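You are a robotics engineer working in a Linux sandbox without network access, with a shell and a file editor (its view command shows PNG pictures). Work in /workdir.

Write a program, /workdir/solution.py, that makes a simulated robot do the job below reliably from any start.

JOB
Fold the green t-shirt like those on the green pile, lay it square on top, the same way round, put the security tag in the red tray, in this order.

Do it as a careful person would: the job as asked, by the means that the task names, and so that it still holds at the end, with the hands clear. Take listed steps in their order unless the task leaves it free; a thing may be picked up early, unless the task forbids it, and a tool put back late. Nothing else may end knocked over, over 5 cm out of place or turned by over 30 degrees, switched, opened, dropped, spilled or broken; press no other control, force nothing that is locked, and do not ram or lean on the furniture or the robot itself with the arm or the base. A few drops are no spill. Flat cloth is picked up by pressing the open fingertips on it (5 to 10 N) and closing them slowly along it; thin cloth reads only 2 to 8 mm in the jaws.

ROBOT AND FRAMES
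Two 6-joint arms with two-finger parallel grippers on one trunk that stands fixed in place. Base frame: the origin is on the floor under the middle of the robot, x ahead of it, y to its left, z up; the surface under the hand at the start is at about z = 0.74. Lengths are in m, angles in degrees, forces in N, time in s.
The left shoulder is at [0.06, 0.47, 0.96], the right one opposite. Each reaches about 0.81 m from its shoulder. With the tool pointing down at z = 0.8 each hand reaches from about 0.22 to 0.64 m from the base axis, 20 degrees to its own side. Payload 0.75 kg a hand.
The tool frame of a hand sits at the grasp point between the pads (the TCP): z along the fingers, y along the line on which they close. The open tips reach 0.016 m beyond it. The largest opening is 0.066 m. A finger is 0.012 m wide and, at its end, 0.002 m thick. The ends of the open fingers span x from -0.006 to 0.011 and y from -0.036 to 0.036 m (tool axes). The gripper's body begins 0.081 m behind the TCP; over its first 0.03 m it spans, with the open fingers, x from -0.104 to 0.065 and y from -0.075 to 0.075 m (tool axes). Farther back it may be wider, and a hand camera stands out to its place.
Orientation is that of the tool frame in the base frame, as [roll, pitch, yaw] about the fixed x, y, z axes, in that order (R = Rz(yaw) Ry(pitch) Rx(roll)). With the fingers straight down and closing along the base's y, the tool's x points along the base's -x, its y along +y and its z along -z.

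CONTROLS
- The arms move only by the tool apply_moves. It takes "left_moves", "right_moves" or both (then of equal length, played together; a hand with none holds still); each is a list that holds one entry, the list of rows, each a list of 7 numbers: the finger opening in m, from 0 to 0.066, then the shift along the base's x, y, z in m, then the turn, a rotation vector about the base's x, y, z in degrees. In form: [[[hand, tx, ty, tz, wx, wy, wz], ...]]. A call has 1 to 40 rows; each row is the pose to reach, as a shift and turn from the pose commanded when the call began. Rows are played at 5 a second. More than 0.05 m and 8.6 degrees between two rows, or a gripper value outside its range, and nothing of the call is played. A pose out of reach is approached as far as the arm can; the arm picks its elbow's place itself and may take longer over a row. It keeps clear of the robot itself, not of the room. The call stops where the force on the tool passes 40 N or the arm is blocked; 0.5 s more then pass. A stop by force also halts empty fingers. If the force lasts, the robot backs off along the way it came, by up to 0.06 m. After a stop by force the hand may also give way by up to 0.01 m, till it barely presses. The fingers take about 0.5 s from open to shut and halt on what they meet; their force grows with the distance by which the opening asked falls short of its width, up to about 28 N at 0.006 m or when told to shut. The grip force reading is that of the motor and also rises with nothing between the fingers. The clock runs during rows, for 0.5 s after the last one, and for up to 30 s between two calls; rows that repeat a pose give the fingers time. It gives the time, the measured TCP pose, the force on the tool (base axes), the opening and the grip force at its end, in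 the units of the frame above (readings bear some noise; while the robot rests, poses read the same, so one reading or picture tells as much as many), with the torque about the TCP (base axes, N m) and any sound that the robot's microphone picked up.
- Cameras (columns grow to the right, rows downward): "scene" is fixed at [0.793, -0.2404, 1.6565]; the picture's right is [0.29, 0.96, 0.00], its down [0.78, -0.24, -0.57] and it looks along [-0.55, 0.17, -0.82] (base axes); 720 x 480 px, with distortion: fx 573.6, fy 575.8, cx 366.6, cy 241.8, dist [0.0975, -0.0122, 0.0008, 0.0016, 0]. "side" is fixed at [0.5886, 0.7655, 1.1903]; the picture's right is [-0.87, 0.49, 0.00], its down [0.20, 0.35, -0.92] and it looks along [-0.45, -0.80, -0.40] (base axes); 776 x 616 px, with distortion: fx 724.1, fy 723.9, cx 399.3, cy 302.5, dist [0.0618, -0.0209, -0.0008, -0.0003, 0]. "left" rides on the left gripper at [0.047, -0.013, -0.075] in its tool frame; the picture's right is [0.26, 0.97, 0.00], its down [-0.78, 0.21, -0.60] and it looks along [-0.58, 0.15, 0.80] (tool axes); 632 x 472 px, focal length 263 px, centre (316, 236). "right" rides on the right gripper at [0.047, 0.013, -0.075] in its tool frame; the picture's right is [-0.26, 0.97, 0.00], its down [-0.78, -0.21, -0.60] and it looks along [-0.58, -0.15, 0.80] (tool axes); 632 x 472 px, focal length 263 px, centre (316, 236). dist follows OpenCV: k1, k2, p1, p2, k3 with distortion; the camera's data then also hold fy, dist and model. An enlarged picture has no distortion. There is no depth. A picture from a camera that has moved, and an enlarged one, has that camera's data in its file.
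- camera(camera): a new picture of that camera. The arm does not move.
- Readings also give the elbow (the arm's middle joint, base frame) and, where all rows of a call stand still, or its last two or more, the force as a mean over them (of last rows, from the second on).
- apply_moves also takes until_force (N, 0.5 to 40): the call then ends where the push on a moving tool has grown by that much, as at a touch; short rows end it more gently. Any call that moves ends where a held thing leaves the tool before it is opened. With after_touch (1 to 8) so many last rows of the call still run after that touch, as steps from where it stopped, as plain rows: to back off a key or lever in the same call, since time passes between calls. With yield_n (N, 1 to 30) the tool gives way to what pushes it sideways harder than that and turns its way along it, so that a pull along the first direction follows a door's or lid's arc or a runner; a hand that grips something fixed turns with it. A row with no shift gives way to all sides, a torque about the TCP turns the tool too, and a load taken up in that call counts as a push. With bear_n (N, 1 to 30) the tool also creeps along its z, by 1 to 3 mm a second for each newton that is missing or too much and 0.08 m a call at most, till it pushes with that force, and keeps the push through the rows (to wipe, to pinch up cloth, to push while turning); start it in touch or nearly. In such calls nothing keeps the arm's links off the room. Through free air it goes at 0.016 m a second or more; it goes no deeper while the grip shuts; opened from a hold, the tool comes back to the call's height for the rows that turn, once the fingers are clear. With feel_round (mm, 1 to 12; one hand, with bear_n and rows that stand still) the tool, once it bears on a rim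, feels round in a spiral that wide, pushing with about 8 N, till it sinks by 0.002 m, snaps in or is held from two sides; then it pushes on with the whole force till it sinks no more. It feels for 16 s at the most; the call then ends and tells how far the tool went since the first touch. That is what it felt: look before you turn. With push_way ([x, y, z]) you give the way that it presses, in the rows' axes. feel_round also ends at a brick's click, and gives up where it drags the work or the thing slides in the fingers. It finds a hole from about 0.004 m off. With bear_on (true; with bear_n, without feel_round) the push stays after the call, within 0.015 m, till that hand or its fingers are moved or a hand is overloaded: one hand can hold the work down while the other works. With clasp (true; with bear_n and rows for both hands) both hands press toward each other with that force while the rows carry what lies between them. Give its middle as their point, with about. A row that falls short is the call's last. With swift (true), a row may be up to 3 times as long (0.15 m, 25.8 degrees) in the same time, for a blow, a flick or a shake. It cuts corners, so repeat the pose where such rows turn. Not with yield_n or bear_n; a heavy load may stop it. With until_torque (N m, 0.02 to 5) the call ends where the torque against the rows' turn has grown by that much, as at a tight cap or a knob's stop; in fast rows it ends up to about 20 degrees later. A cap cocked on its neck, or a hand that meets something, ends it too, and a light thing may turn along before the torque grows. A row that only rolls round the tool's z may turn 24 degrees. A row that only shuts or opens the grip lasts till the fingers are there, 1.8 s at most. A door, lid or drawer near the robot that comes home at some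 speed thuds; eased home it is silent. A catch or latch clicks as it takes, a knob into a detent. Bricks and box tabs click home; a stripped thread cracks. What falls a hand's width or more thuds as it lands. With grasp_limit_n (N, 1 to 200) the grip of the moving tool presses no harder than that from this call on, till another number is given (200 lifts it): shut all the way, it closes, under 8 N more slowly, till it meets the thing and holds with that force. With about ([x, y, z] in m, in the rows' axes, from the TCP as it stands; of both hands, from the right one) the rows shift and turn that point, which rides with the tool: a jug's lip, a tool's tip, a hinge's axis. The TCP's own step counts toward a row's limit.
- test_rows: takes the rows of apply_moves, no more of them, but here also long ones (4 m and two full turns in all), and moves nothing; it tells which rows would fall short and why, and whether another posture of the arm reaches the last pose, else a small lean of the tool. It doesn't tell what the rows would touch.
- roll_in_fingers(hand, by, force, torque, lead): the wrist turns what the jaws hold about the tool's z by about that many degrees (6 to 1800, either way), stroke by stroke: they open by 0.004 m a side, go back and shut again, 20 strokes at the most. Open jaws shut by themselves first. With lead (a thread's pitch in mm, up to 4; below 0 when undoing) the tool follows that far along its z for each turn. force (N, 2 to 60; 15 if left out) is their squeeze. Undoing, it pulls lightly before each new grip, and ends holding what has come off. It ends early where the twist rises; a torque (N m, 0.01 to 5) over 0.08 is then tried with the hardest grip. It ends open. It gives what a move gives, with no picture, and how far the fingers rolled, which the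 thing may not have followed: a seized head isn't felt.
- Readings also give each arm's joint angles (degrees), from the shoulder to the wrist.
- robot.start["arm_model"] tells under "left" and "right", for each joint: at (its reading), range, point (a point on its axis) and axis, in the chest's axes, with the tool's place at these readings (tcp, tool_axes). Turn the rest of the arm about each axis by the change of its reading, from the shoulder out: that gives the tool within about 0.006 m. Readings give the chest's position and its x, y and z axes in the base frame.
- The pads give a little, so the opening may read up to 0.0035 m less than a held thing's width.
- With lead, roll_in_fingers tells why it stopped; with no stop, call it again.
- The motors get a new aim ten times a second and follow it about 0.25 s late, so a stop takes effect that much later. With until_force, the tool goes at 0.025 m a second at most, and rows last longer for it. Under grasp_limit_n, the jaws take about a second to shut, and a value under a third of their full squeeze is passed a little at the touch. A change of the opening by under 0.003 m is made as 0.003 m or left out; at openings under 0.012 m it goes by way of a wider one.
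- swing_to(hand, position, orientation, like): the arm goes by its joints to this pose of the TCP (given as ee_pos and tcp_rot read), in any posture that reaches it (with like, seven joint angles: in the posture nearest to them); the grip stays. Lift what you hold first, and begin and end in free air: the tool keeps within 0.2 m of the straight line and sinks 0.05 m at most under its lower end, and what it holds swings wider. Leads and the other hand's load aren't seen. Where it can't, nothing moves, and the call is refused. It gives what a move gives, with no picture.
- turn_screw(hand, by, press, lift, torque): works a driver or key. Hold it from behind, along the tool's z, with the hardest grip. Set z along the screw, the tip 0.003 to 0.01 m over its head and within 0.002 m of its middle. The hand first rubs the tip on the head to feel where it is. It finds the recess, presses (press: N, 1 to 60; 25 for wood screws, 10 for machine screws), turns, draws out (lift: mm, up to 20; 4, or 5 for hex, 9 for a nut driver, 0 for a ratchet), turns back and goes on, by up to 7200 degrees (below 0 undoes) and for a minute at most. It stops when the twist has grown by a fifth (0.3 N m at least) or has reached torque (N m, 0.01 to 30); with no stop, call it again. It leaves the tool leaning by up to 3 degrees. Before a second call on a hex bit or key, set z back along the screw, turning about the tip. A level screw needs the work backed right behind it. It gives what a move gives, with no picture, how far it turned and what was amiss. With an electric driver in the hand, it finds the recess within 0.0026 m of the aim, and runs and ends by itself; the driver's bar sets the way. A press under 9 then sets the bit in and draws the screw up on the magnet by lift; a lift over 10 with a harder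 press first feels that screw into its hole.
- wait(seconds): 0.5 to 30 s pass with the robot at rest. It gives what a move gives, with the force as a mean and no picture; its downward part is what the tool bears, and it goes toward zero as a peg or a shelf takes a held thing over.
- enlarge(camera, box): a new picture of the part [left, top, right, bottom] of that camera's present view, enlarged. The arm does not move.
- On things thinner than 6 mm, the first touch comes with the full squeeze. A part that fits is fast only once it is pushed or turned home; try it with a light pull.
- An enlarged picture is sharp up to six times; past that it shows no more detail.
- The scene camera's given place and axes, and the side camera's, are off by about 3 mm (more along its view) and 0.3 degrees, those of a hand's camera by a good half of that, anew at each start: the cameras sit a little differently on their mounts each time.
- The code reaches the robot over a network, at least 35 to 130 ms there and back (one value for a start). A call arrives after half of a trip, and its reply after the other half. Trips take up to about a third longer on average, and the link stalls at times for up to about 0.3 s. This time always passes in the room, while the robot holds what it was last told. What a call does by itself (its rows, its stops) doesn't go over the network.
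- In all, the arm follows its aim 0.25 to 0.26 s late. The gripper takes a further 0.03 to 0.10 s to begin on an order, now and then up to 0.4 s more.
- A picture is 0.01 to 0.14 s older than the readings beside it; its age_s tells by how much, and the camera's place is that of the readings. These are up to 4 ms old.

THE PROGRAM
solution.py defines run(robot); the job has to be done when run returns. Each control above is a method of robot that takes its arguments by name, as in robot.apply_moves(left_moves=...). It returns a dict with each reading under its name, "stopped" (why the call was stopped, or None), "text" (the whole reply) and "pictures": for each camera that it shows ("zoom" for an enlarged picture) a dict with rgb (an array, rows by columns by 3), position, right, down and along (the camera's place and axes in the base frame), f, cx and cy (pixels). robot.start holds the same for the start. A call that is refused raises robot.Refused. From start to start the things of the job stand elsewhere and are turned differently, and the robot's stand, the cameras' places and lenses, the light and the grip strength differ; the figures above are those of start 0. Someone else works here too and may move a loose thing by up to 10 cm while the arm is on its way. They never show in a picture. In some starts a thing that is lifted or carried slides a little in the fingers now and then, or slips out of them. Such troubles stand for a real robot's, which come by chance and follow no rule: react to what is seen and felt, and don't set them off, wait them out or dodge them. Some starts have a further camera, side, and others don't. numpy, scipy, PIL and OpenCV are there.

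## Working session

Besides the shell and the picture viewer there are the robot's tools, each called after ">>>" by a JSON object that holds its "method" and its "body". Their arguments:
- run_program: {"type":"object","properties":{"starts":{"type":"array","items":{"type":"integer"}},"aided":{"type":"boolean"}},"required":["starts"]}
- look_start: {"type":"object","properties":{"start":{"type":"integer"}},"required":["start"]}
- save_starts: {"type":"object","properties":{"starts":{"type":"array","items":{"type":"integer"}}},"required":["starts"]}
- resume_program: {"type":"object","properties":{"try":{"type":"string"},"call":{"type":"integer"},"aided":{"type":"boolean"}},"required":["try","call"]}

Start 0 reads:
time_s: 0.0
left_ee_pos: [0.3393, 0.0923, 0.9705]
left_tcp_rot: [179.3, -0.6, 179.8]
left_wrist_force: [0.8, -0.3, 0.6]
left_wrist_torque: [0.03, 0.0, -0.04]
left_width: 0.066
left_gripper_force: 0.1
left_joint angles: [53.5, 23.9, 0.0, 73.8, 0.1, 83.3, 53.2]
left_elbow: [0.1648, 0.329, 1.21]
right_ee_pos: [0.3079, -0.1735, 1.0987]
right_tcp_rot: [-179.2, -0.4, -179.8]
right_wrist_force: [-0.1, -0.2, 0.0]
right_wrist_torque: [-0.01, -0.02, -0.01]
right_width: 0.066
right_gripper_force: 0.0
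right_joint angles: [50.2, 6.5, 0.0, 74.4, -0.2, 100.0, 49.9]
right_elbow: [0.1202, -0.3979, 1.2508]
chest position: [0.0001, -0.0001, 0.9601]
chest axes: [[1.0, 0.0004, 0.0], [-0.0004, 1.0, 0.0], [0.0, 0.0, 1.0]]
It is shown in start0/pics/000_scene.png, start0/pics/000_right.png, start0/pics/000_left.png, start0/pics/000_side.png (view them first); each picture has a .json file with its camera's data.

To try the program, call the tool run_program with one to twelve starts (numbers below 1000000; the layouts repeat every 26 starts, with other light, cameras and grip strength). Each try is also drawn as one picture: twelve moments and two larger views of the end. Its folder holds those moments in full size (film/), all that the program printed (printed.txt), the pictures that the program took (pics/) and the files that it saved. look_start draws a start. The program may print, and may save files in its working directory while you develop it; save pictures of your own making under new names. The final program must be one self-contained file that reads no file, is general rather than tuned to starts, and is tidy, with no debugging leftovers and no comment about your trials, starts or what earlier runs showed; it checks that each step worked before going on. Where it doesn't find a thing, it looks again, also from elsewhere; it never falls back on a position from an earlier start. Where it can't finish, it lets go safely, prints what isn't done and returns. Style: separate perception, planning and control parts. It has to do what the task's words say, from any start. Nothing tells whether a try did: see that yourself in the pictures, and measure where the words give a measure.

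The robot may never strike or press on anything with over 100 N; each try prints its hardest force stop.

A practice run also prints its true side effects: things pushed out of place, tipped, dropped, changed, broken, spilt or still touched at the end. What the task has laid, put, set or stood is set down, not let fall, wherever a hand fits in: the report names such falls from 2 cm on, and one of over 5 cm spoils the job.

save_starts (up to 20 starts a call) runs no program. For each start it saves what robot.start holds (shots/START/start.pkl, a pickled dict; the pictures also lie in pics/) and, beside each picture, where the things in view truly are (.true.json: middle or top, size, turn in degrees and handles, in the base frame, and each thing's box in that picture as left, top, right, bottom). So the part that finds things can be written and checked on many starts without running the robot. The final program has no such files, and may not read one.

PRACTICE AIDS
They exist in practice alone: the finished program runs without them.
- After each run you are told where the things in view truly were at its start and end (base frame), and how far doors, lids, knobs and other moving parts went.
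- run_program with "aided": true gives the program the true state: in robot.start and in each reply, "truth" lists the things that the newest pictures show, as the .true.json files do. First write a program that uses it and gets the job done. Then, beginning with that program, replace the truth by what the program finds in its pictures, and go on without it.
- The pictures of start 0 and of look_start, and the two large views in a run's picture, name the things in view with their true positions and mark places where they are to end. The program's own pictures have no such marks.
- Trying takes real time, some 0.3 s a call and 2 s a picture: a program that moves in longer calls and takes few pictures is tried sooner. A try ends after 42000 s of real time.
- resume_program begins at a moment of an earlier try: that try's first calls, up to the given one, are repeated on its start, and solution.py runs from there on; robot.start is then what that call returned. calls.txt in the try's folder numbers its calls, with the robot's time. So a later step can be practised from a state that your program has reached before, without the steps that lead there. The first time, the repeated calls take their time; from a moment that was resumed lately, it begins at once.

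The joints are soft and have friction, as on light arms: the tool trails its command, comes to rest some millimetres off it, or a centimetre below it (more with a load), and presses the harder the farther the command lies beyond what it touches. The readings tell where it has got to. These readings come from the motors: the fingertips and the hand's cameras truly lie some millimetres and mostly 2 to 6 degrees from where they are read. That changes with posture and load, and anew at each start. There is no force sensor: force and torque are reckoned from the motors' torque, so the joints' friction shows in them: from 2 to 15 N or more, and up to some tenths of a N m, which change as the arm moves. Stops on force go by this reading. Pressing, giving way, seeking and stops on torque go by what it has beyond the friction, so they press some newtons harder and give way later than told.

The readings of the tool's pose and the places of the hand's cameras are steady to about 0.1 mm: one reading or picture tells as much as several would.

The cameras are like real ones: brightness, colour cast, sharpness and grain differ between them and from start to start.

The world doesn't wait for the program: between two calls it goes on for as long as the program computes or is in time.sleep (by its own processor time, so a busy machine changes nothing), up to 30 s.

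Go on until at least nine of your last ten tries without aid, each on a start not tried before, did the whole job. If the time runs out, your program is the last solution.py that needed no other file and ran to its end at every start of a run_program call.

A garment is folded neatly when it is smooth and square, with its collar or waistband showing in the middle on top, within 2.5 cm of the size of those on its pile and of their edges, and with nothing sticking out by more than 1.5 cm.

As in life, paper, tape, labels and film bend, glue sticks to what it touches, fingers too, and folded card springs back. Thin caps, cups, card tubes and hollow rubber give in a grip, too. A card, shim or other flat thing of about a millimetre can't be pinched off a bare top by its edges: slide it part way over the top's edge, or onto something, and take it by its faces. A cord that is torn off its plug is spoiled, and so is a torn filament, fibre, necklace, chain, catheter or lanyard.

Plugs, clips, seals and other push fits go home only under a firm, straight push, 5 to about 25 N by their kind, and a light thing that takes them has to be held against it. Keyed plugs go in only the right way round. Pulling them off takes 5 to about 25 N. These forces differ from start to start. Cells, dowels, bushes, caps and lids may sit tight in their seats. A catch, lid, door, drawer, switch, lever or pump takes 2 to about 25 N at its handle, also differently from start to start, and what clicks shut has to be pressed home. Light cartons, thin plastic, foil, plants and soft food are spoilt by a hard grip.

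```bash
cd /workdir; ls -laR . | head -50; for f in start0/pics/*.json; do echo $f; cat $f; echo; done; nproc; python3 -V; python3 -c "import cv2, numpy, scipy; print(cv2.__version__, numpy.__version__, scipy.__version__)"; pip list 2>/dev/null | head -60
```

```text
.:
total 16
drwxr-xr-x  4 agent agent 4096 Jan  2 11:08 .
drwxr-xr-x 22 root  root  4096 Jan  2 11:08 ..
drwxr-xr-x  2 agent agent 4096 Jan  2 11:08 pics
drwxr-xr-x  3 agent agent 4096 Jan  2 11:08 start0

./pics:
total 8
drwxr-xr-x 2 agent agent 4096 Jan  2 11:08 .
drwxr-xr-x 4 agent agent 4096 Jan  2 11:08 ..

./start0:
total 12
drwxr-xr-x 3 agent agent 4096 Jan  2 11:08 .
drwxr-xr-x 4 agent agent 4096 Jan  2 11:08 ..
drwxr-xr-x 2 agent agent 4096 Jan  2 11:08 pics

./start0/pics:
total 1796
drwxr-xr-x 2 agent agent   4096 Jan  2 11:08 .
drwxr-xr-x 3 agent agent   4096 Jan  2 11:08 ..
-rw-r--r-- 1 agent agent    196 Jan  1  1970 000_left.json
-rw-r--r-- 1 agent agent 294408 Jan  1  1970 000_left.png
-rw-r--r-- 1 agent agent    199 Jan  1  1970 000_right.json
-rw-r--r-- 1 agent agent 376538 Jan  1  1970 000_right.png
-rw-r--r-- 1 agent agent    275 Jan  1  1970 000_scene.json
-rw-r--r-- 1 agent agent 430924 Jan  1  1970 000_scene.png
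-rw-r--r-- 1 agent agent    278 Jan  1  1970 000_side.json
-rw-r--r-- 1 agent agent 705364 Jan  1  1970 000_side.png
start0/pics/000_left.json
{"position": [0.2925, 0.0803, 1.0452], "right": [-0.2508, 0.968, 0.0144], "down": [0.7829, 0.194, 0.5911], "along": [0.5694, 0.1595, -0.8064], "f": 262.8, "cx": 316.0, "cy": 236.0, "age_s": 0.032}
start0/pics/000_right.json
{"position": [0.2612, -0.1611, 1.1735], "right": [0.2541, 0.967, -0.016], "down": [0.7805, -0.1953, 0.5939], "along": [0.5712, -0.1634, -0.8044], "f": 262.8, "cx": 316.0, "cy": 236.0, "age_s": 0.019}
start0/pics/000_scene.json
{"position": [0.793, -0.2404, 1.6565], "right": [0.2948, 0.9555, 0.0], "down": [0.7829, -0.2416, -0.5734], "along": [-0.5479, 0.1691, -0.8193], "f": 573.6, "cx": 366.6, "cy": 241.8, "fy": 575.8, "dist": [0.0975, -0.0122, 0.0008, 0.0016, 0], "model": "radial", "age_s": 0.044}
start0/pics/000_side.json
{"position": [0.5886, 0.7655, 1.1903], "right": [-0.8723, 0.4891, 0.0], "down": [0.1952, 0.3481, -0.9169], "along": [-0.4484, -0.7998, -0.3991], "f": 724.1, "cx": 399.3, "cy": 302.5, "fy": 723.9, "dist": [0.0618, -0.0209, -0.0008, -0.0003, 0], "model": "radial", "age_s": 0.025}
2
Python 3.13.15
4.12.0 2.3.5 1.16.1
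```

View /workdir/start0/pics/000_scene.png

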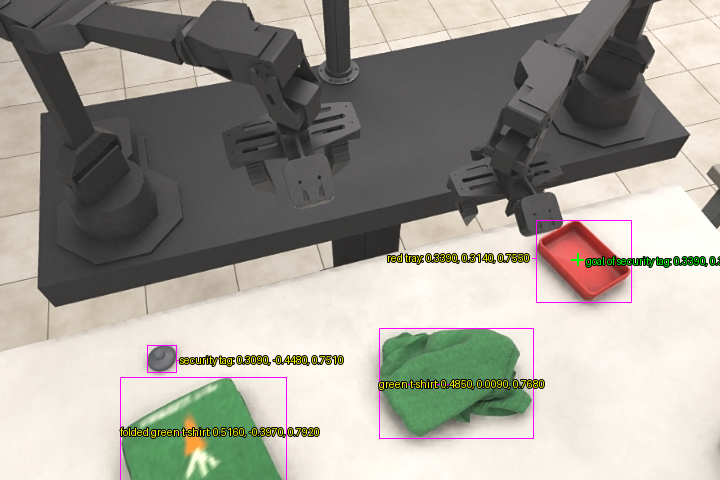

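View /workdir/start0/pics/000_side.png

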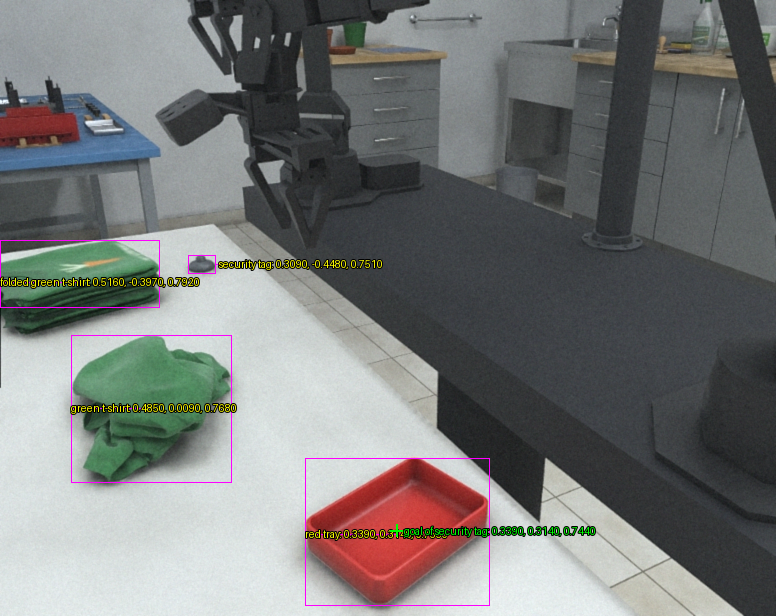

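View /workdir/start0/pics/000_left.png

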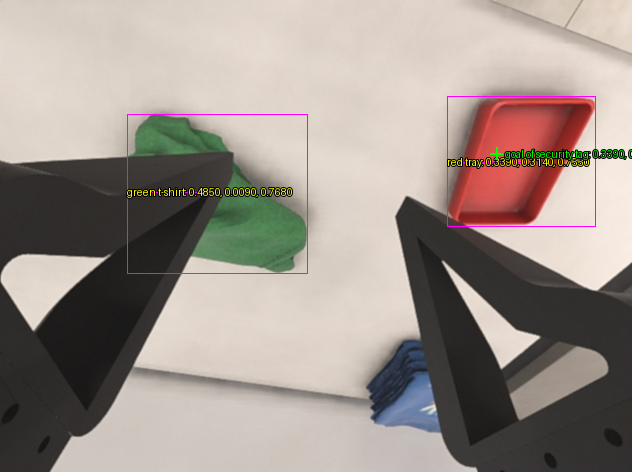

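View /workdir/start0/pics/000_right.png

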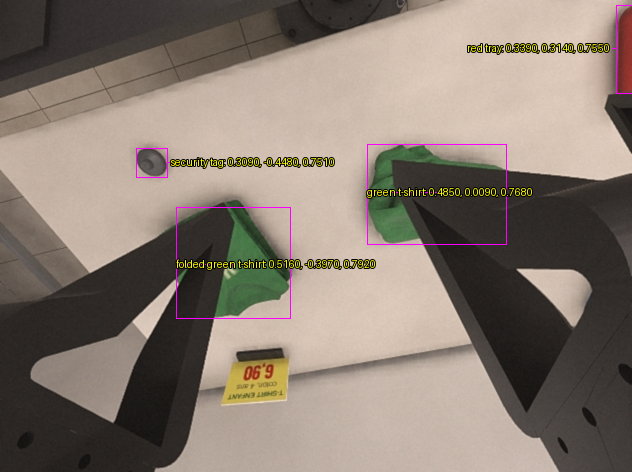

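>>> {"method": "save_starts", "body": {"starts": [0,1,2,3,4,5,6,7,8,9,10,11,12]}}

```text
shots/0: start.pkl, pics/000_scene.true.json, pics/000_right.true.json, pics/000_left.true.json, pics/000_side.true.json
shots/1: start.pkl, pics/000_scene.true.json, pics/000_right.true.json, pics/000_left.true.json, pics/000_side.true.json
shots/2: start.pkl, pics/000_scene.true.json, pics/000_right.true.json, pics/000_left.true.json, pics/000_side.true.json
shots/3: start.pkl, pics/000_scene.true.json, pics/000_right.true.json, pics/000_left.true.json, pics/000_side.true.json
shots/4: start.pkl, pics/000_scene.true.json, pics/000_right.true.json, pics/000_left.true.json, pics/000_side.true.json
shots/5: start.pkl, pics/000_scene.true.json, pics/000_right.true.json, pics/000_left.true.json, pics/000_side.true.json
shots/6: start.pkl, pics/000_scene.true.json, pics/000_right.true.json, pics/000_left.true.json, pics/000_side.true.json
shots/7: start.pkl, pics/000_scene.true.json, pics/000_right.true.json, pics/000_left.true.json, pics/000_side.true.json
shots/8: start.pkl, pics/000_scene.true.json, pics/000_right.true.json, pics/000_left.true.json, pics/000_side.true.json
shots/9: start.pkl, pics/000_scene.true.json, pics/000_right.true.json, pics/000_left.true.json, pics/000_side.true.json
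shots/10: start.pkl, pics/000_scene.true.json, pics/000_right.true.json, pics/000_left.true.json, pics/000_side.true.json
shots/11: start.pkl, pics/000_scene.true.json, pics/000_right.true.json, pics/000_left.true.json, pics/000_side.true.json
shots/12: start.pkl, pics/000_scene.true.json, pics/000_right.true.json, pics/000_left.true.json, pics/000_side.true.json
```

>>> {"method": "look_start", "body": {"start": 1}}

```text
time_s: 0.0
left_ee_pos: [0.3869, 0.2324, 1.0098]
left_tcp_rot: [179.4, -0.7, 179.8]
left_wrist_force: [-0.2, 0.3, -1.0]
left_wrist_torque: [-0.03, 0.01, -0.02]
left_width: 0.0659
left_gripper_force: 0.0
left_joint angles: [36.0, 9.8, 0.0, 87.1, 0.0, 84.1, 35.8]
left_elbow: [0.1492, 0.4048, 1.245]
right_ee_pos: [0.2743, -0.088, 1.0517]
right_tcp_rot: [-179.1, -0.5, -179.7]
right_wrist_force: [-0.4, 0.6, 1.0]
right_wrist_torque: [0.0, -0.05, -0.02]
right_width: 0.0659
right_gripper_force: 0.1
right_joint angles: [60.7, 16.5, 0.0, 69.5, 0.1, 95.0, 60.4]
right_elbow: [0.1299, -0.3462, 1.2309]
chest position: [0.0001, 0.0002, 0.96]
chest axes: [[1.0, 0.0, 0.0], [0.0, 1.0, 0.0], [0.0, 0.0, 1.0]]
pictures: runs/002_start1/pics/000_scene.png, runs/002_start1/pics/000_right.png, runs/002_start1/pics/000_left.png, runs/002_start1/pics/000_side.png
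```

>>> {"method": "save_starts", "body": {"starts": [13,14,15,16,17,18,19,20,21,22,23,24,25]}}

```text
shots/13: start.pkl, pics/000_scene.true.json, pics/000_right.true.json, pics/000_left.true.json, pics/000_side.true.json
shots/14: start.pkl, pics/000_scene.true.json, pics/000_right.true.json, pics/000_left.true.json, pics/000_side.true.json
shots/15: start.pkl, pics/000_scene.true.json, pics/000_right.true.json, pics/000_left.true.json, pics/000_side.true.json
shots/16: start.pkl, pics/000_scene.true.json, pics/000_right.true.json, pics/000_left.true.json, pics/000_side.true.json
shots/17: start.pkl, pics/000_scene.true.json, pics/000_right.true.json, pics/000_left.true.json, pics/000_side.true.json
shots/18: start.pkl, pics/000_scene.true.json, pics/000_right.true.json, pics/000_left.true.json, pics/000_side.true.json
shots/19: start.pkl, pics/000_scene.true.json, pics/000_right.true.json, pics/000_left.true.json, pics/000_side.true.json
shots/20: start.pkl, pics/000_scene.true.json, pics/000_right.true.json, pics/000_left.true.json, pics/000_side.true.json
shots/21: start.pkl, pics/000_scene.true.json, pics/000_right.true.json, pics/000_left.true.json, pics/000_side.true.json
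shots/22: start.pkl, pics/000_scene.true.json, pics/000_right.true.json, pics/000_left.true.json, pics/000_side.true.json
shots/23: start.pkl, pics/000_scene.true.json, pics/000_right.true.json, pics/000_left.true.json, pics/000_side.true.json
shots/24: start.pkl, pics/000_scene.true.json, pics/000_right.true.json, pics/000_left.true.json, pics/000_side.true.json
shots/25: start.pkl, pics/000_scene.true.json, pics/000_right.true.json, pics/000_left.true.json, pics/000_side.true.json
```

```bash
cd /workdir; ls shots/0 shots/0/pics; cat shots/0/pics/*.true.json; python3 -c "
import pickle
s=pickle.load(open('shots/0/start.pkl','rb'))
for k,v in s.items():
    if k!='pictures': print(k,repr(v))
for k,v in s['pictures'].items(): print(k,{a:(b if a!='rgb' else b.shape) for a,b in v.items()})
"
```

```text
shots/0:
pics
start.pkl

shots/0/pics:
000_left.json
000_left.png
000_left.true.json
000_right.json
000_right.png
000_right.true.json
000_scene.json
000_scene.png
000_scene.true.json
000_side.json
000_side.png
000_side.true.json
{"time_s": 0.0, "things": [{"name": "green t-shirt", "centre": [0.485, 0.009, 0.768], "corners": [[0.387, -0.078, 0.744], [0.546, -0.094, 0.757], [0.556, 0.107, 0.755], [0.453, 0.103, 0.783]], "top_z": 0.819, "own_corners": [[0.538, -0.048, 0.742], [0.448, -0.013, 0.741], [0.547, 0.069, 0.741], [0.531, 0.026, 0.777]], "lies_open": 0.22, "neck": [0.521, 0.035, 0.769], "box": [127, 114, 307, 273]}, {"name": "security tag", "centre": [0.309, -0.448, 0.751], "size": [0.046, 0.046, 0.023], "yaw": 12.0, "tilt": 0, "foot_top_z": [0.74, 0.763]}, {"name": "red tray", "top": [0.339, 0.314, 0.744], "size": [0.088, 0.128], "yaw": 105.0}, {"name": "red tray", "centre": [0.339, 0.314, 0.755], "size": [0.1, 0.14, 0.03], "yaw": -75.0, "tilt": 0, "foot_top_z": [0.74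, 0.77], "box": [447, 96, 595, 226]}, {"name": "folded green t-shirt", "centre": [0.516, -0.397, 0.792], "size": [0.189, 0.229, 0.021], "yaw": -78.0, "tilt": 0, "foot_top_z": [0.782, 0.802]}]}{"time_s": 0.0, "things": [{"name": "green t-shirt", "centre": [0.485, 0.009, 0.768], "corners": [[0.387, -0.078, 0.744], [0.546, -0.094, 0.757], [0.556, 0.107, 0.755], [0.453, 0.103, 0.783]], "top_z": 0.819, "own_corners": [[0.538, -0.048, 0.742], [0.448, -0.013, 0.741], [0.547, 0.069, 0.741], [0.531, 0.026, 0.777]], "lies_open": 0.22, "neck": [0.521, 0.035, 0.769], "box": [367, 144, 506, 244]}, {"name": "security tag", "centre": [0.309, -0.448, 0.751], "size": [0.046, 0.046, 0.023], "yaw": 12.0, "tilt": 0, "foot_top_z": [0.74, 0.763], "box": [136, 148, 167, 177]}, {"name": "red tray", "top": [0.339, 0.314, 0.744], "size": [0.088, 0.128], "yaw": 105.0}, {"name": "red tray", "centre": [0.339, 0.314, 0.755], "size": [0.1, 0.14, 0.03], "yaw": -75.0, "tilt": 0, "foot_top_z": [0.74, 0.77], "box": [616, 5, 632, 93]}, {"name": "folded green t-shirt", "centre": [0.516, -0.397, 0.792], "size": [0.189, 0.229, 0.021], "yaw": -78.0, "tilt": 0, "foot_top_z": [0.782, 0.802], "box": [176, 207, 290, 318]}]}{"time_s": 0.0, "things": [{"name": "green t-shirt", "centre": [0.485, 0.009, 0.768], "corners": [[0.387, -0.078, 0.744], [0.546, -0.094, 0.757], [0.556, 0.107, 0.755], [0.453, 0.103, 0.783]], "top_z": 0.819, "own_corners": [[0.538, -0.048, 0.742], [0.448, -0.013, 0.741], [0.547, 0.069, 0.741], [0.531, 0.026, 0.777]], "lies_open": 0.22, "neck": [0.521, 0.035, 0.769], "box": [379, 328, 533, 438]}, {"name": "security tag", "centre": [0.309, -0.448, 0.751], "size": [0.046, 0.046, 0.023], "yaw": 12.0, "tilt": 0, "foot_top_z": [0.74, 0.763], "box": [147, 345, 176, 372]}, {"name": "red tray", "top": [0.339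, 0.314, 0.744], "size": [0.088, 0.128], "yaw": 105.0}, {"name": "red tray", "centre": [0.339, 0.314, 0.755], "size": [0.1, 0.14, 0.03], "yaw": -75.0, "tilt": 0, "foot_top_z": [0.74, 0.77], "box": [536, 220, 631, 302]}, {"name": "folded green t-shirt", "centre": [0.516, -0.397, 0.792], "size": [0.189, 0.229, 0.021], "yaw": -78.0, "tilt": 0, "foot_top_z": [0.782, 0.802], "box": [120, 377, 286, 490]}]}{"time_s": 0.0, "things": [{"name": "green t-shirt", "centre": [0.485, 0.009, 0.768], "corners": [[0.387, -0.078, 0.744], [0.546, -0.094, 0.757], [0.556, 0.107, 0.755], [0.453, 0.103, 0.783]], "top_z": 0.819, "own_corners": [[0.538, -0.048, 0.742], [0.448, -0.013, 0.741], [0.547, 0.069, 0.741], [0.531, 0.026, 0.777]], "lies_open": 0.22, "neck": [0.521, 0.035, 0.769], "box": [71, 335, 231, 482]}, {"name": "security tag", "centre": [0.309, -0.448, 0.751], "size": [0.046, 0.046, 0.023], "yaw": 12.0, "tilt": 0, "foot_top_z": [0.74, 0.763], "box": [188, 255, 215, 273]}, {"name": "red tray", "top": [0.339, 0.314, 0.744], "size": [0.088, 0.128], "yaw": 105.0}, {"name": "red tray", "centre": [0.339, 0.314, 0.755], "size": [0.1, 0.14, 0.03], "yaw": -75.0, "tilt": 0, "foot_top_z": [0.74, 0.77], "box": [305, 458, 489, 605]}, {"name": "folded green t-shirt", "centre": [0.516, -0.397, 0.792], "size": [0.189, 0.229, 0.021], "yaw": -78.0, "tilt": 0, "foot_top_z": [0.782, 0.802], "box": [0, 240, 159, 307]}]}stopped None
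text 'time_s: 0.0\nleft_ee_pos: [0.3393, 0.0923, 0.9705]\nleft_tcp_rot: [179.3, -0.6, 179.8]\nleft_wrist_force: [0.8, -0.3, 0.6]\nleft_wrist_torque: [0.03, 0.0, -0.04]\nleft_width: 0.066\nleft_gripper_force: 0.1\nleft_joint angles: [53.5, 23.9, 0.0, 73.8, 0.1, 83.3, 53.2]\nleft_elbow: [0.1648, 0.329, 1.21]\nright_ee_pos: [0.3079, -0.1735, 1.0987]\nright_tcp_rot: [-179.2, -0.4, -179.8]\nright_wrist_force: [-0.1, -0.2, 0.0]\nright_wrist_torque: [-0.01, -0.02, -0.01]\nright_width: 0.066\nright_gripper_force: 0.0\nright_joint angles: [50.2, 6.5, 0.0, 74.4, -0.2, 100.0, 49.9]\nright_elbow: [0.1202, -0.3979, 1.2508]\nchest position: [0.0001, -0.0001, 0.9601]\nchest axes: [[1.0, 0.0004, 0.0], [-0.0004, 1.0, 0.0], [0.0, 0.0, 1.0]]'
time_s 0.0
left_ee_pos [0.3393, 0.0923, 0.9705]
left_tcp_rot [179.3, -0.6, 179.8]
left_wrist_force [0.8, -0.3, 0.6]
left_wrist_torque [0.03, 0.0, -0.04]
left_width 0.066
left_gripper_force 0.1
left_joint angles [53.5, 23.9, 0.0, 73.8, 0.1, 83.3, 53.2]
left_elbow [0.1648, 0.329, 1.21]
right_ee_pos [0.3079, -0.1735, 1.0987]
right_tcp_rot [-179.2, -0.4, -179.8]
right_wrist_force [-0.1, -0.2, 0.0]
right_wrist_torque [-0.01, -0.02, -0.01]
right_width 0.066
right_gripper_force 0.0
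right_joint angles [50.2, 6.5, 0.0, 74.4, -0.2, 100.0, 49.9]
right_elbow [0.1202, -0.3979, 1.2508]
chest position [0.0001, -0.0001, 0.9601]
chest axes [[1.0, 0.0004, 0.0], [-0.0004, 1.0, 0.0], [0.0, 0.0, 1.0]]
arm_model {'left': {'at': [53.49, 23.88, 0.0, 73.8, 0.09, 83.28, 53.19], 'range': [[-175.0, 175.0], [-104.0, 70.0], [0.0, 0.0], [2.0, 178.0], [-175.0, 175.0], [-105.0, 126.0], [-175.0, 175.0]], 'point': [[0.06, 0.47, -0.0481], [0.06, 0.47, 0.0], [0.06, 0.47, 0.0], [0.1646, 0.3286, 0.2502], [0.2826, 0.1693, 0.2235], [0.3415, 0.0897, 0.2101], [0.3403, 0.091, 0.1054]], 'axis': [[0.0, 0.0, -1.0], [0.8038, 0.5949, 0.0], [0.0, 0.0, 0.0], [0.8038, 0.5949, 0.0], [-0.5896, 0.7966, 0.1336], [0.8036, 0.5951, -0.0016], [0.0113, -0.0125, 0.9999]], 'slides': [False, False, False, False, False, False, False], 'tcp': [0.3394, 0.0921, 0.0104], 'tool_axes': [[-0.9999, 0.0042, 0.0105], [0.0043, 0.9999, 0.0124], [-0.0105, 0.0125, -0.9999]]}, 'right': {'at': [50.19, 6.53, 0.0, 74.43, -0.18, 99.97, 49.94], 'range': [[-175.0, 175.0], [-104.0, 70.0], [0.0, 0.0], [2.0, 178.0], [-175.0, 175.0], [-105.0, 126.0], [-175.0, 175.0]], 'point': [[0.06, -0.47, -0.048], [0.06, -0.47, 0.0], [0.06, -0.47, 0.0], [0.1197, -0.3983, 0.2913], [0.2462, -0.2466, 0.3227], [0.3094, -0.1708, 0.3384], [0.3086, -0.1723, 0.2337]], 'axis': [[0.0, 0.0, 1.0], [-0.7682, 0.6403, 0.0], [0.0, 0.0, 0.0], [-0.7682, 0.6403, 0.0], [0.6323, 0.7586, 0.1571], [-0.7678, 0.6406, -0.0031], [-0.0081, -0.0145, -0.9999]], 'slides': [False, False, False, False, False, False, False], 'tcp': [0.3079, -0.1737, 0.1387], 'tool_axes': [[-1.0, -0.003, 0.0074], [-0.0031, 0.9999, -0.0145], [-0.0073, -0.0145, -0.9999]]}}
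scene {'position': array([ 0.793 , -0.2404,  1.6565]), 'right': array([0.2948, 0.9555, 0.    ]), 'down': array([ 0.7829, -0.2416, -0.5734]), 'along': array([-0.5479,  0.1691, -0.8193]), 'f': 573.6, 'cx': 366.6, 'cy': 241.8, 'fy': 575.8, 'dist': array([ 0.0975, -0.0122,  0.0008,  0.0016,  0.    ]), 'model': 'radial', 'age_s': 0.044, 'rgb': (480, 720, 3)}
right {'position': array([ 0.2612, -0.1611,  1.1735]), 'right': array([ 0.2541,  0.967 , -0.016 ]), 'down': array([ 0.7805, -0.1953,  0.5939]), 'along': array([ 0.5712, -0.1634, -0.8044]), 'f': 262.8, 'cx': 316.0, 'cy': 236.0, 'age_s': 0.019, 'rgb': (472, 632, 3)}
left {'position': array([0.2925, 0.0803, 1.0452]), 'right': array([-0.2508,  0.968 ,  0.0144]), 'down': array([0.7829, 0.194 , 0.5911]), 'along': array([ 0.5694,  0.1595, -0.8064]), 'f': 262.8, 'cx': 316.0, 'cy': 236.0, 'age_s': 0.032, 'rgb': (472, 632, 3)}
side {'position': array([0.5886, 0.7655, 1.1903]), 'right': array([-0.8723,  0.4891,  0.    ]), 'down': array([ 0.1952,  0.3481, -0.9169]), 'along': array([-0.4484, -0.7998, -0.3991]), 'f': 724.1, 'cx': 399.3, 'cy': 302.5, 'fy': 723.9, 'dist': array([ 0.0618, -0.0209, -0.0008, -0.0003,  0.    ]), 'model': 'radial', 'age_s': 0.025, 'rgb': (616, 776, 3)}
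```

```bash
cd /workdir; mkdir -p tools view; cat > tools/mont.py <<'E'
import cv2, numpy as np, sys
def montage(ims, cols, w=None, labels=None):
    if w is None: w=ims[0].shape[1]
    out=[]
    h=max(int(i.shape[0]*w/i.shape[1]) for i in ims)
    for k,i in enumerate(ims):
        r=cv2.resize(i,(w,int(i.shape[0]*w/i.shape[1])),interpolation=cv2.INTER_AREA)
        c=np.zeros((h,w,3),np.uint8); c[:r.shape[0]]=r
        if labels: cv2.putText(c,str(labels[k]),(4,18),0,0.6,(0,255,255),2)
        out.append(c)
    while len(out)%cols: out.append(np.zeros_like(out[0]))
    return np.vstack([np.hstack(out[i:i+cols]) for i in range(0,len(out),cols)])
if __name__=='__main__':
    o,cols,w=sys.argv[1],int(sys.argv[2]),int(sys.argv[3])
    fs=sys.argv[4:]
    cv2.imwrite(o,montage([cv2.imread(f) for f in fs],cols,w,[f.split('/')[-1][:-4] for f in fs]))
E
python3 -c "
import sys; sys.path.insert(0,'tools')
from mont import *
import pickle, json
S=[pickle.load(open(f'shots/{i}/start.pkl','rb')) for i in range(26)]
cv2.imwrite('view/a.png',montage([s['pictures']['scene']['rgb'][:,:,::-1] for s in S[:12]],3,600,list(range(12))))
cv2.imwrite('view/b.png',montage([s['pictures']['scene']['rgb'][:,:,::-1] for s in S[12:]],4,480,list(range(12,26))))
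for i,s in enumerate(S):
    T={}
    import glob
    for f in glob.glob(f'shots/{i}/pics/*.true.json'):
        for t in json.load(open(f))['things']:
            if 'centre' in t: T[t['name']]=t
    print(i,list(s['pictures']),s['pictures']['scene']['position'],s['pictures']['scene']['along'],s['chest position'], s['arm_model']['left']['point'][1])
    for n,t in T.items(): print('   ',n,t['centre'],t.get('size',''),t.get('yaw',''),t.get('lies_open',''),t.get('foot_top_z',''))
"
```

```text
0 ['scene', 'right', 'left', 'side'] [ 0.793  -0.2404  1.6565] [-0.5479  0.1691 -0.8193] [0.0001, -0.0001, 0.9601] [0.06, 0.47, 0.0]
    green t-shirt [0.485, 0.009, 0.768]   0.22 
    security tag [0.309, -0.448, 0.751] [0.046, 0.046, 0.023] 12.0  [0.74, 0.763]
    red tray [0.339, 0.314, 0.755] [0.1, 0.14, 0.03] -75.0  [0.74, 0.77]
    folded green t-shirt [0.516, -0.397, 0.792] [0.189, 0.229, 0.021] -78.0  [0.782, 0.802]
1 ['scene', 'right', 'left', 'side'] [ 0.8242 -0.0372  1.6025] [-0.5955  0.0936 -0.7979] [0.0001, 0.0002, 0.96] [0.06, 0.47, 0.0]
    green t-shirt [0.404, 0.125, 0.768]   0.22 
    security tag [0.366, -0.263, 0.751] [0.046, 0.046, 0.023] 178.0  [0.74, 0.763]
    red tray [0.413, 0.339, 0.755] [0.1, 0.14, 0.03] -77.0  [0.74, 0.77]
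2 ['scene', 'right', 'left', 'side'] [ 0.6559 -0.6503  1.4848] [-0.3931  0.5525 -0.735 ] [-0.0002, 0.0, 0.96] [0.06, 0.47, 0.0]
    green t-shirt [0.466, -0.165, 0.768]   0.22 
    security tag [0.322, -0.432, 0.751] [0.046, 0.046, 0.023] 81.0  [0.74, 0.763]
    red tray [0.49, 0.141, 0.755] [0.1, 0.14, 0.03] -60.0  [0.74, 0.77]
    folded green t-shirt [0.574, -0.535, 0.75] [0.189, 0.229, 0.021] -107.0  [0.738, 0.762]
3 ['scene', 'right', 'left', 'side'] [-0.321  -0.3906  1.4286] [ 0.7269  0.352  -0.5897] [-0.0001, 0.0001, 0.9599] [0.06, 0.47, 0.0]
    green t-shirt [0.411, -0.118, 0.768]   0.22 
    security tag [0.325, -0.407, 0.751] [0.046, 0.046, 0.023] 148.0  [0.74, 0.763]
    red tray [0.354, 0.108, 0.755] [0.1, 0.14, 0.03] -111.0  [0.74, 0.77]
    folded green t-shirt [0.504, -0.589, 0.792] [0.189, 0.229, 0.021] -76.0  [0.782, 0.802]
4 ['scene', 'right', 'left', 'side'] [0.8239 0.3844 1.4981] [-0.578  -0.4425 -0.6857] [0.0001, -0.0001, 0.96] [0.06, 0.47, 0.0]
    green t-shirt [0.431, -0.163, 0.768]   0.22 
    security tag [0.274, -0.598, 0.751] [0.046, 0.046, 0.023] 174.0  [0.74, 0.763]
    folded green t-shirt [0.499, -0.495, 0.75] [0.189, 0.229, 0.021] -77.0  [0.738, 0.762]
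    red tray [0.476, 0.201, 0.755] [0.1, 0.14, 0.03] -116.0  [0.74, 0.77]
5 ['scene', 'right', 'left', 'side'] [ 0.7886 -0.4529  1.4038] [-0.5976  0.4568 -0.659 ] [-0.0001, -0.0001, 0.9599] [0.06, 0.47, 0.0]
    green t-shirt [0.514, -0.091, 0.768]   0.22 
    security tag [0.303, -0.31, 0.751] [0.046, 0.046, 0.023] -161.0  [0.74, 0.763]
    red tray [0.417, 0.186, 0.755] [0.1, 0.14, 0.03] -97.0  [0.74, 0.77]
6 ['scene', 'right', 'left', 'side'] [ 0.7954 -0.5366  1.5547] [-0.4728  0.5306 -0.7035] [-0.0, -0.0, 0.9602] [0.06, 0.47, 0.0]
    green t-shirt [0.47, 0.168, 0.768]   0.22 
    security tag [0.277, -0.376, 0.751] [0.046, 0.046, 0.023] -47.0  [0.74, 0.763]
    folded green t-shirt [0.569, -0.203, 0.75] [0.189, 0.229, 0.021] -72.0  [0.738, 0.762]
7 ['scene', 'right', 'left', 'side'] [ 0.8185 -0.469   1.3254] [-0.6544  0.514  -0.5546] [-0.0, 0.0, 0.9599] [0.06, 0.47, 0.0]
    green t-shirt [0.425, -0.086, 0.768]   0.22 
    security tag [0.281, -0.292, 0.751] [0.046, 0.046, 0.023] 52.0  [0.74, 0.763]
    red tray [0.403, 0.283, 0.755] [0.1, 0.14, 0.03] -82.0  [0.74, 0.77]
    folded green t-shirt [0.51, -0.46, 0.75] [0.189, 0.229, 0.021] -75.0  [0.738, 0.762]
8 ['scene', 'right', 'left', 'side'] [ 0.7924 -0.5789  1.5294] [-0.4576  0.5053 -0.7317] [0.0001, 0.0001, 0.96] [0.06, 0.47, 0.0]
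    green t-shirt [0.489, 0.224, 0.768]   0.22 
    security tag [0.478, -0.378, 0.751] [0.046, 0.046, 0.023] -50.0  [0.74, 0.763]
    folded green t-shirt [0.539, -0.179, 0.75] [0.189, 0.229, 0.021] -100.0  [0.738, 0.762]
    red tray [0.498, 0.406, 0.755] [0.1, 0.14, 0.03] -68.0  [0.74, 0.77]
9 ['scene', 'right', 'left', 'side'] [0.4524 0.5725 1.3678] [-0.2444 -0.7753 -0.5824] [0.0, -0.0001, 0.9601] [0.06, 0.47, 0.0]
    green t-shirt [0.513, -0.209, 0.768]   0.22 
    security tag [0.321, -0.506, 0.751] [0.046, 0.046, 0.023] 34.0  [0.74, 0.763]
    red tray [0.386, 0.109, 0.755] [0.1, 0.14, 0.03] -96.0  [0.74, 0.77]
    folded green t-shirt [0.571, -0.505, 0.75] [0.189, 0.229, 0.021] -111.0  [0.738, 0.762]
10 ['scene', 'right', 'left', 'side'] [-0.2732  0.4775  1.4296] [ 0.6012 -0.521  -0.6059] [0.0001, 0.0002, 0.96] [0.06, 0.47, 0.0]
    green t-shirt [0.393, 0.035, 0.768]   0.22 
    security tag [0.298, -0.203, 0.751] [0.046, 0.046, 0.023] 24.0  [0.74, 0.763]
    red tray [0.419, 0.318, 0.755] [0.1, 0.14, 0.03] -120.0  [0.74, 0.77]
    folded green t-shirt [0.513, -0.31, 0.75] [0.189, 0.229, 0.021] -71.0  [0.738, 0.762]
11 ['scene', 'right', 'left', 'side'] [-0.1645  0.5316  1.3248] [ 0.5074 -0.6647 -0.5485] [-0.0, -0.0001, 0.9601] [0.06, 0.47, 0.0]
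    green t-shirt [0.515, -0.09, 0.768]   0.22 
    security tag [0.329, -0.282, 0.751] [0.046, 0.046, 0.023] -108.0  [0.74, 0.763]
    red tray [0.39, 0.236, 0.755] [0.1, 0.14, 0.03] -67.0  [0.74, 0.77]
12 ['scene', 'right', 'left', 'side'] [ 0.7923 -0.2197  1.5942] [-0.4876  0.3192 -0.8126] [-0.0, -0.0001, 0.9599] [0.06, 0.47, 0.0]
    green t-shirt [0.549, 0.164, 0.768]   0.22 
    security tag [0.458, -0.169, 0.751] [0.046, 0.046, 0.023] 29.0  [0.74, 0.763]
    red tray [0.464, 0.42, 0.755] [0.1, 0.14, 0.03] -104.0  [0.74, 0.77]
    folded green t-shirt [0.563, -0.335, 0.75] [0.189, 0.229, 0.021] -74.0  [0.738, 0.762]
13 ['scene', 'right', 'left', 'side'] [0.4048 0.4119 1.5842] [-0.1067 -0.5663 -0.8172] [-0.0001, 0.0001, 0.9599] [0.06, 0.47, 0.0]
    green t-shirt [0.483, -0.13, 0.768]   0.22 
    security tag [0.268, -0.407, 0.751] [0.046, 0.046, 0.023] 156.0  [0.74, 0.763]
    red tray [0.484, 0.155, 0.755] [0.1, 0.14, 0.03] -108.0  [0.74, 0.77]
    folded green t-shirt [0.594, -0.44, 0.75] [0.189, 0.229, 0.021] -103.0  [0.738, 0.762]
14 ['scene', 'right', 'left', 'side'] [ 0.7419 -0.469   1.5   ] [-0.5354  0.4247 -0.73  ] [-0.0001, -0.0, 0.9601] [0.06, 0.47, 0.0]
    green t-shirt [0.418, -0.068, 0.768]   0.22 
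    security tag [0.351, -0.372, 0.751] [0.046, 0.046, 0.023] -168.0  [0.74, 0.763]
    red tray [0.377, 0.199, 0.755] [0.1, 0.14, 0.03] -53.0  [0.74, 0.77]
    folded green t-shirt [0.552, -0.492, 0.75] [0.189, 0.229, 0.021] -80.0  [0.738, 0.762]
15 ['scene', 'right', 'left', 'side'] [ 0.841  -0.3358  1.6211] [-0.4861  0.2928 -0.8234] [0.0, 0.0001, 0.96] [0.06, 0.47, 0.0]
    green t-shirt [0.604, -0.102, 0.768]   0.22 
    security tag [0.505, -0.375, 0.751] [0.046, 0.046, 0.023] -74.0  [0.74, 0.763]
    red tray [0.475, 0.246, 0.755] [0.1, 0.14, 0.03] -108.0  [0.74, 0.77]
16 ['scene', 'right', 'left', 'side'] [0.6927 0.4335 1.6273] [-0.4197 -0.4422 -0.7926] [-0.0, -0.0, 0.9601] [0.06, 0.47, 0.0]
    green t-shirt [0.461, 0.154, 0.768]   0.22 
    security tag [0.35, -0.375, 0.751] [0.046, 0.046, 0.023] 173.0  [0.74, 0.763]
    red tray [0.382, 0.363, 0.755] [0.1, 0.14, 0.03] -117.0  [0.74, 0.77]
    folded green t-shirt [0.43, -0.19, 0.75] [0.189, 0.229, 0.021] -103.0  [0.738, 0.762]
17 ['scene', 'right', 'left', 'side'] [0.8671 0.3677 1.3231] [-0.6856 -0.473  -0.5533] [-0.0001, -0.0001, 0.9602] [0.06, 0.47, 0.0]
    green t-shirt [0.553, -0.184, 0.768]   0.22 
    security tag [0.327, -0.4, 0.751] [0.046, 0.046, 0.023] 85.0  [0.74, 0.763]
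    red tray [0.412, 0.147, 0.755] [0.1, 0.14, 0.03] -119.0  [0.74, 0.77]
    folded green t-shirt [0.587, -0.642, 0.792] [0.189, 0.229, 0.021] -73.0  [0.782, 0.802]
18 ['scene', 'right', 'left', 'side'] [ 0.634  -0.3535  1.5978] [-0.3866  0.3541 -0.8516] [0.0001, 0.0002, 0.96] [0.06, 0.47, 0.0]
    green t-shirt [0.373, 0.032, 0.768]   0.22 
    security tag [0.314, -0.277, 0.751] [0.046, 0.046, 0.023] 151.0  [0.74, 0.763]
    red tray [0.454, 0.27, 0.755] [0.1, 0.14, 0.03] -129.0  [0.74, 0.77]
    folded green t-shirt [0.406, -0.45, 0.75] [0.189, 0.229, 0.021] -85.0  [0.738, 0.762]
19 ['scene', 'right', 'left', 'side'] [ 0.6258 -0.2952  1.5915] [-0.457   0.3327 -0.8249] [0.0001, 0.0001, 0.96] [0.06, 0.47, 0.0]
    green t-shirt [0.457, -0.089, 0.768]   0.22 
    security tag [0.284, -0.275, 0.751] [0.046, 0.046, 0.023] -111.0  [0.74, 0.763]
    red tray [0.374, 0.262, 0.755] [0.1, 0.14, 0.03] -60.0  [0.74, 0.77]
20 ['scene', 'right', 'left', 'side'] [ 0.831  -0.1687  1.536 ] [-0.6029  0.2642 -0.7528] [0.0, -0.0002, 0.9601] [0.06, 0.47, 0.0]
    green t-shirt [0.509, 0.153, 0.768]   0.22 
    security tag [0.408, -0.153, 0.751] [0.046, 0.046, 0.023] 160.0  [0.74, 0.763]
    red tray [0.377, 0.383, 0.755] [0.1, 0.14, 0.03] -120.0  [0.74, 0.77]
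    folded green t-shirt [0.641, -0.21, 0.75] [0.189, 0.229, 0.021] -100.0  [0.738, 0.762]
21 ['scene', 'right', 'left', 'side'] [0.6709 0.4025 1.5474] [-0.4938 -0.409  -0.7673] [0.0001, 0.0, 0.96] [0.06, 0.47, 0.0]
    green t-shirt [0.495, 0.029, 0.768]   0.22 
    security tag [0.343, -0.251, 0.751] [0.046, 0.046, 0.023] -153.0  [0.74, 0.763]
    red tray [0.335, 0.282, 0.755] [0.1, 0.14, 0.03] -74.0  [0.74, 0.77]
    folded green t-shirt [0.557, -0.39, 0.792] [0.189, 0.229, 0.021] -115.0  [0.782, 0.802]
22 ['scene', 'right', 'left', 'side'] [0.5553 0.5158 1.5645] [-0.2745 -0.5736 -0.7718] [0.0, 0.0002, 0.9602] [0.06, 0.47, 0.0]
    green t-shirt [0.429, -0.072, 0.768]   0.22 
    security tag [0.399, -0.483, 0.751] [0.046, 0.046, 0.023] 101.0  [0.74, 0.763]
    folded green t-shirt [0.592, -0.395, 0.75] [0.189, 0.229, 0.021] -97.0  [0.738, 0.762]
    red tray [0.499, 0.248, 0.755] [0.1, 0.14, 0.03] -107.0  [0.74, 0.77]
23 ['scene', 'right', 'left', 'side'] [ 0.6526 -0.6003  1.4896] [-0.4737  0.4952 -0.7283] [-0.0, 0.0001, 0.9599] [0.06, 0.47, 0.0]
    green t-shirt [0.485, -0.194, 0.768]   0.22 
    security tag [0.296, -0.434, 0.751] [0.046, 0.046, 0.023] 156.0  [0.74, 0.763]
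    red tray [0.353, 0.057, 0.755] [0.1, 0.14, 0.03] -107.0  [0.74, 0.77]
    folded green t-shirt [0.549, -0.51, 0.75] [0.189, 0.229, 0.021] -100.0  [0.738, 0.762]
24 ['scene', 'right', 'left', 'side'] [ 0.807  -0.45    1.5085] [-0.5899  0.3874 -0.7085] [-0.0001, -0.0001, 0.9601] [0.06, 0.47, 0.0]
    green t-shirt [0.452, 0.067, 0.768]   0.22 
    security tag [0.257, -0.436, 0.751] [0.046, 0.046, 0.023] -49.0  [0.74, 0.763]
    folded green t-shirt [0.46, -0.361, 0.75] [0.189, 0.229, 0.021] -63.0  [0.738, 0.762]
    red tray [0.371, 0.301, 0.755] [0.1, 0.14, 0.03] -93.0  [0.74, 0.77]
25 ['scene', 'right', 'left', 'side'] [0.6704 0.4086 1.5421] [-0.4803 -0.4436 -0.7566] [-0.0001, 0.0, 0.96] [0.06, 0.47, 0.0]
    green t-shirt [0.445, 0.061, 0.768]   0.22 
    security tag [0.318, -0.341, 0.751] [0.046, 0.046, 0.023] 46.0  [0.74, 0.763]
    red tray [0.385, 0.256, 0.755] [0.1, 0.14, 0.03] -54.0  [0.74, 0.77]
    folded green t-shirt [0.529, -0.429, 0.75] [0.189, 0.229, 0.021] -119.0  [0.738, 0.762]
```

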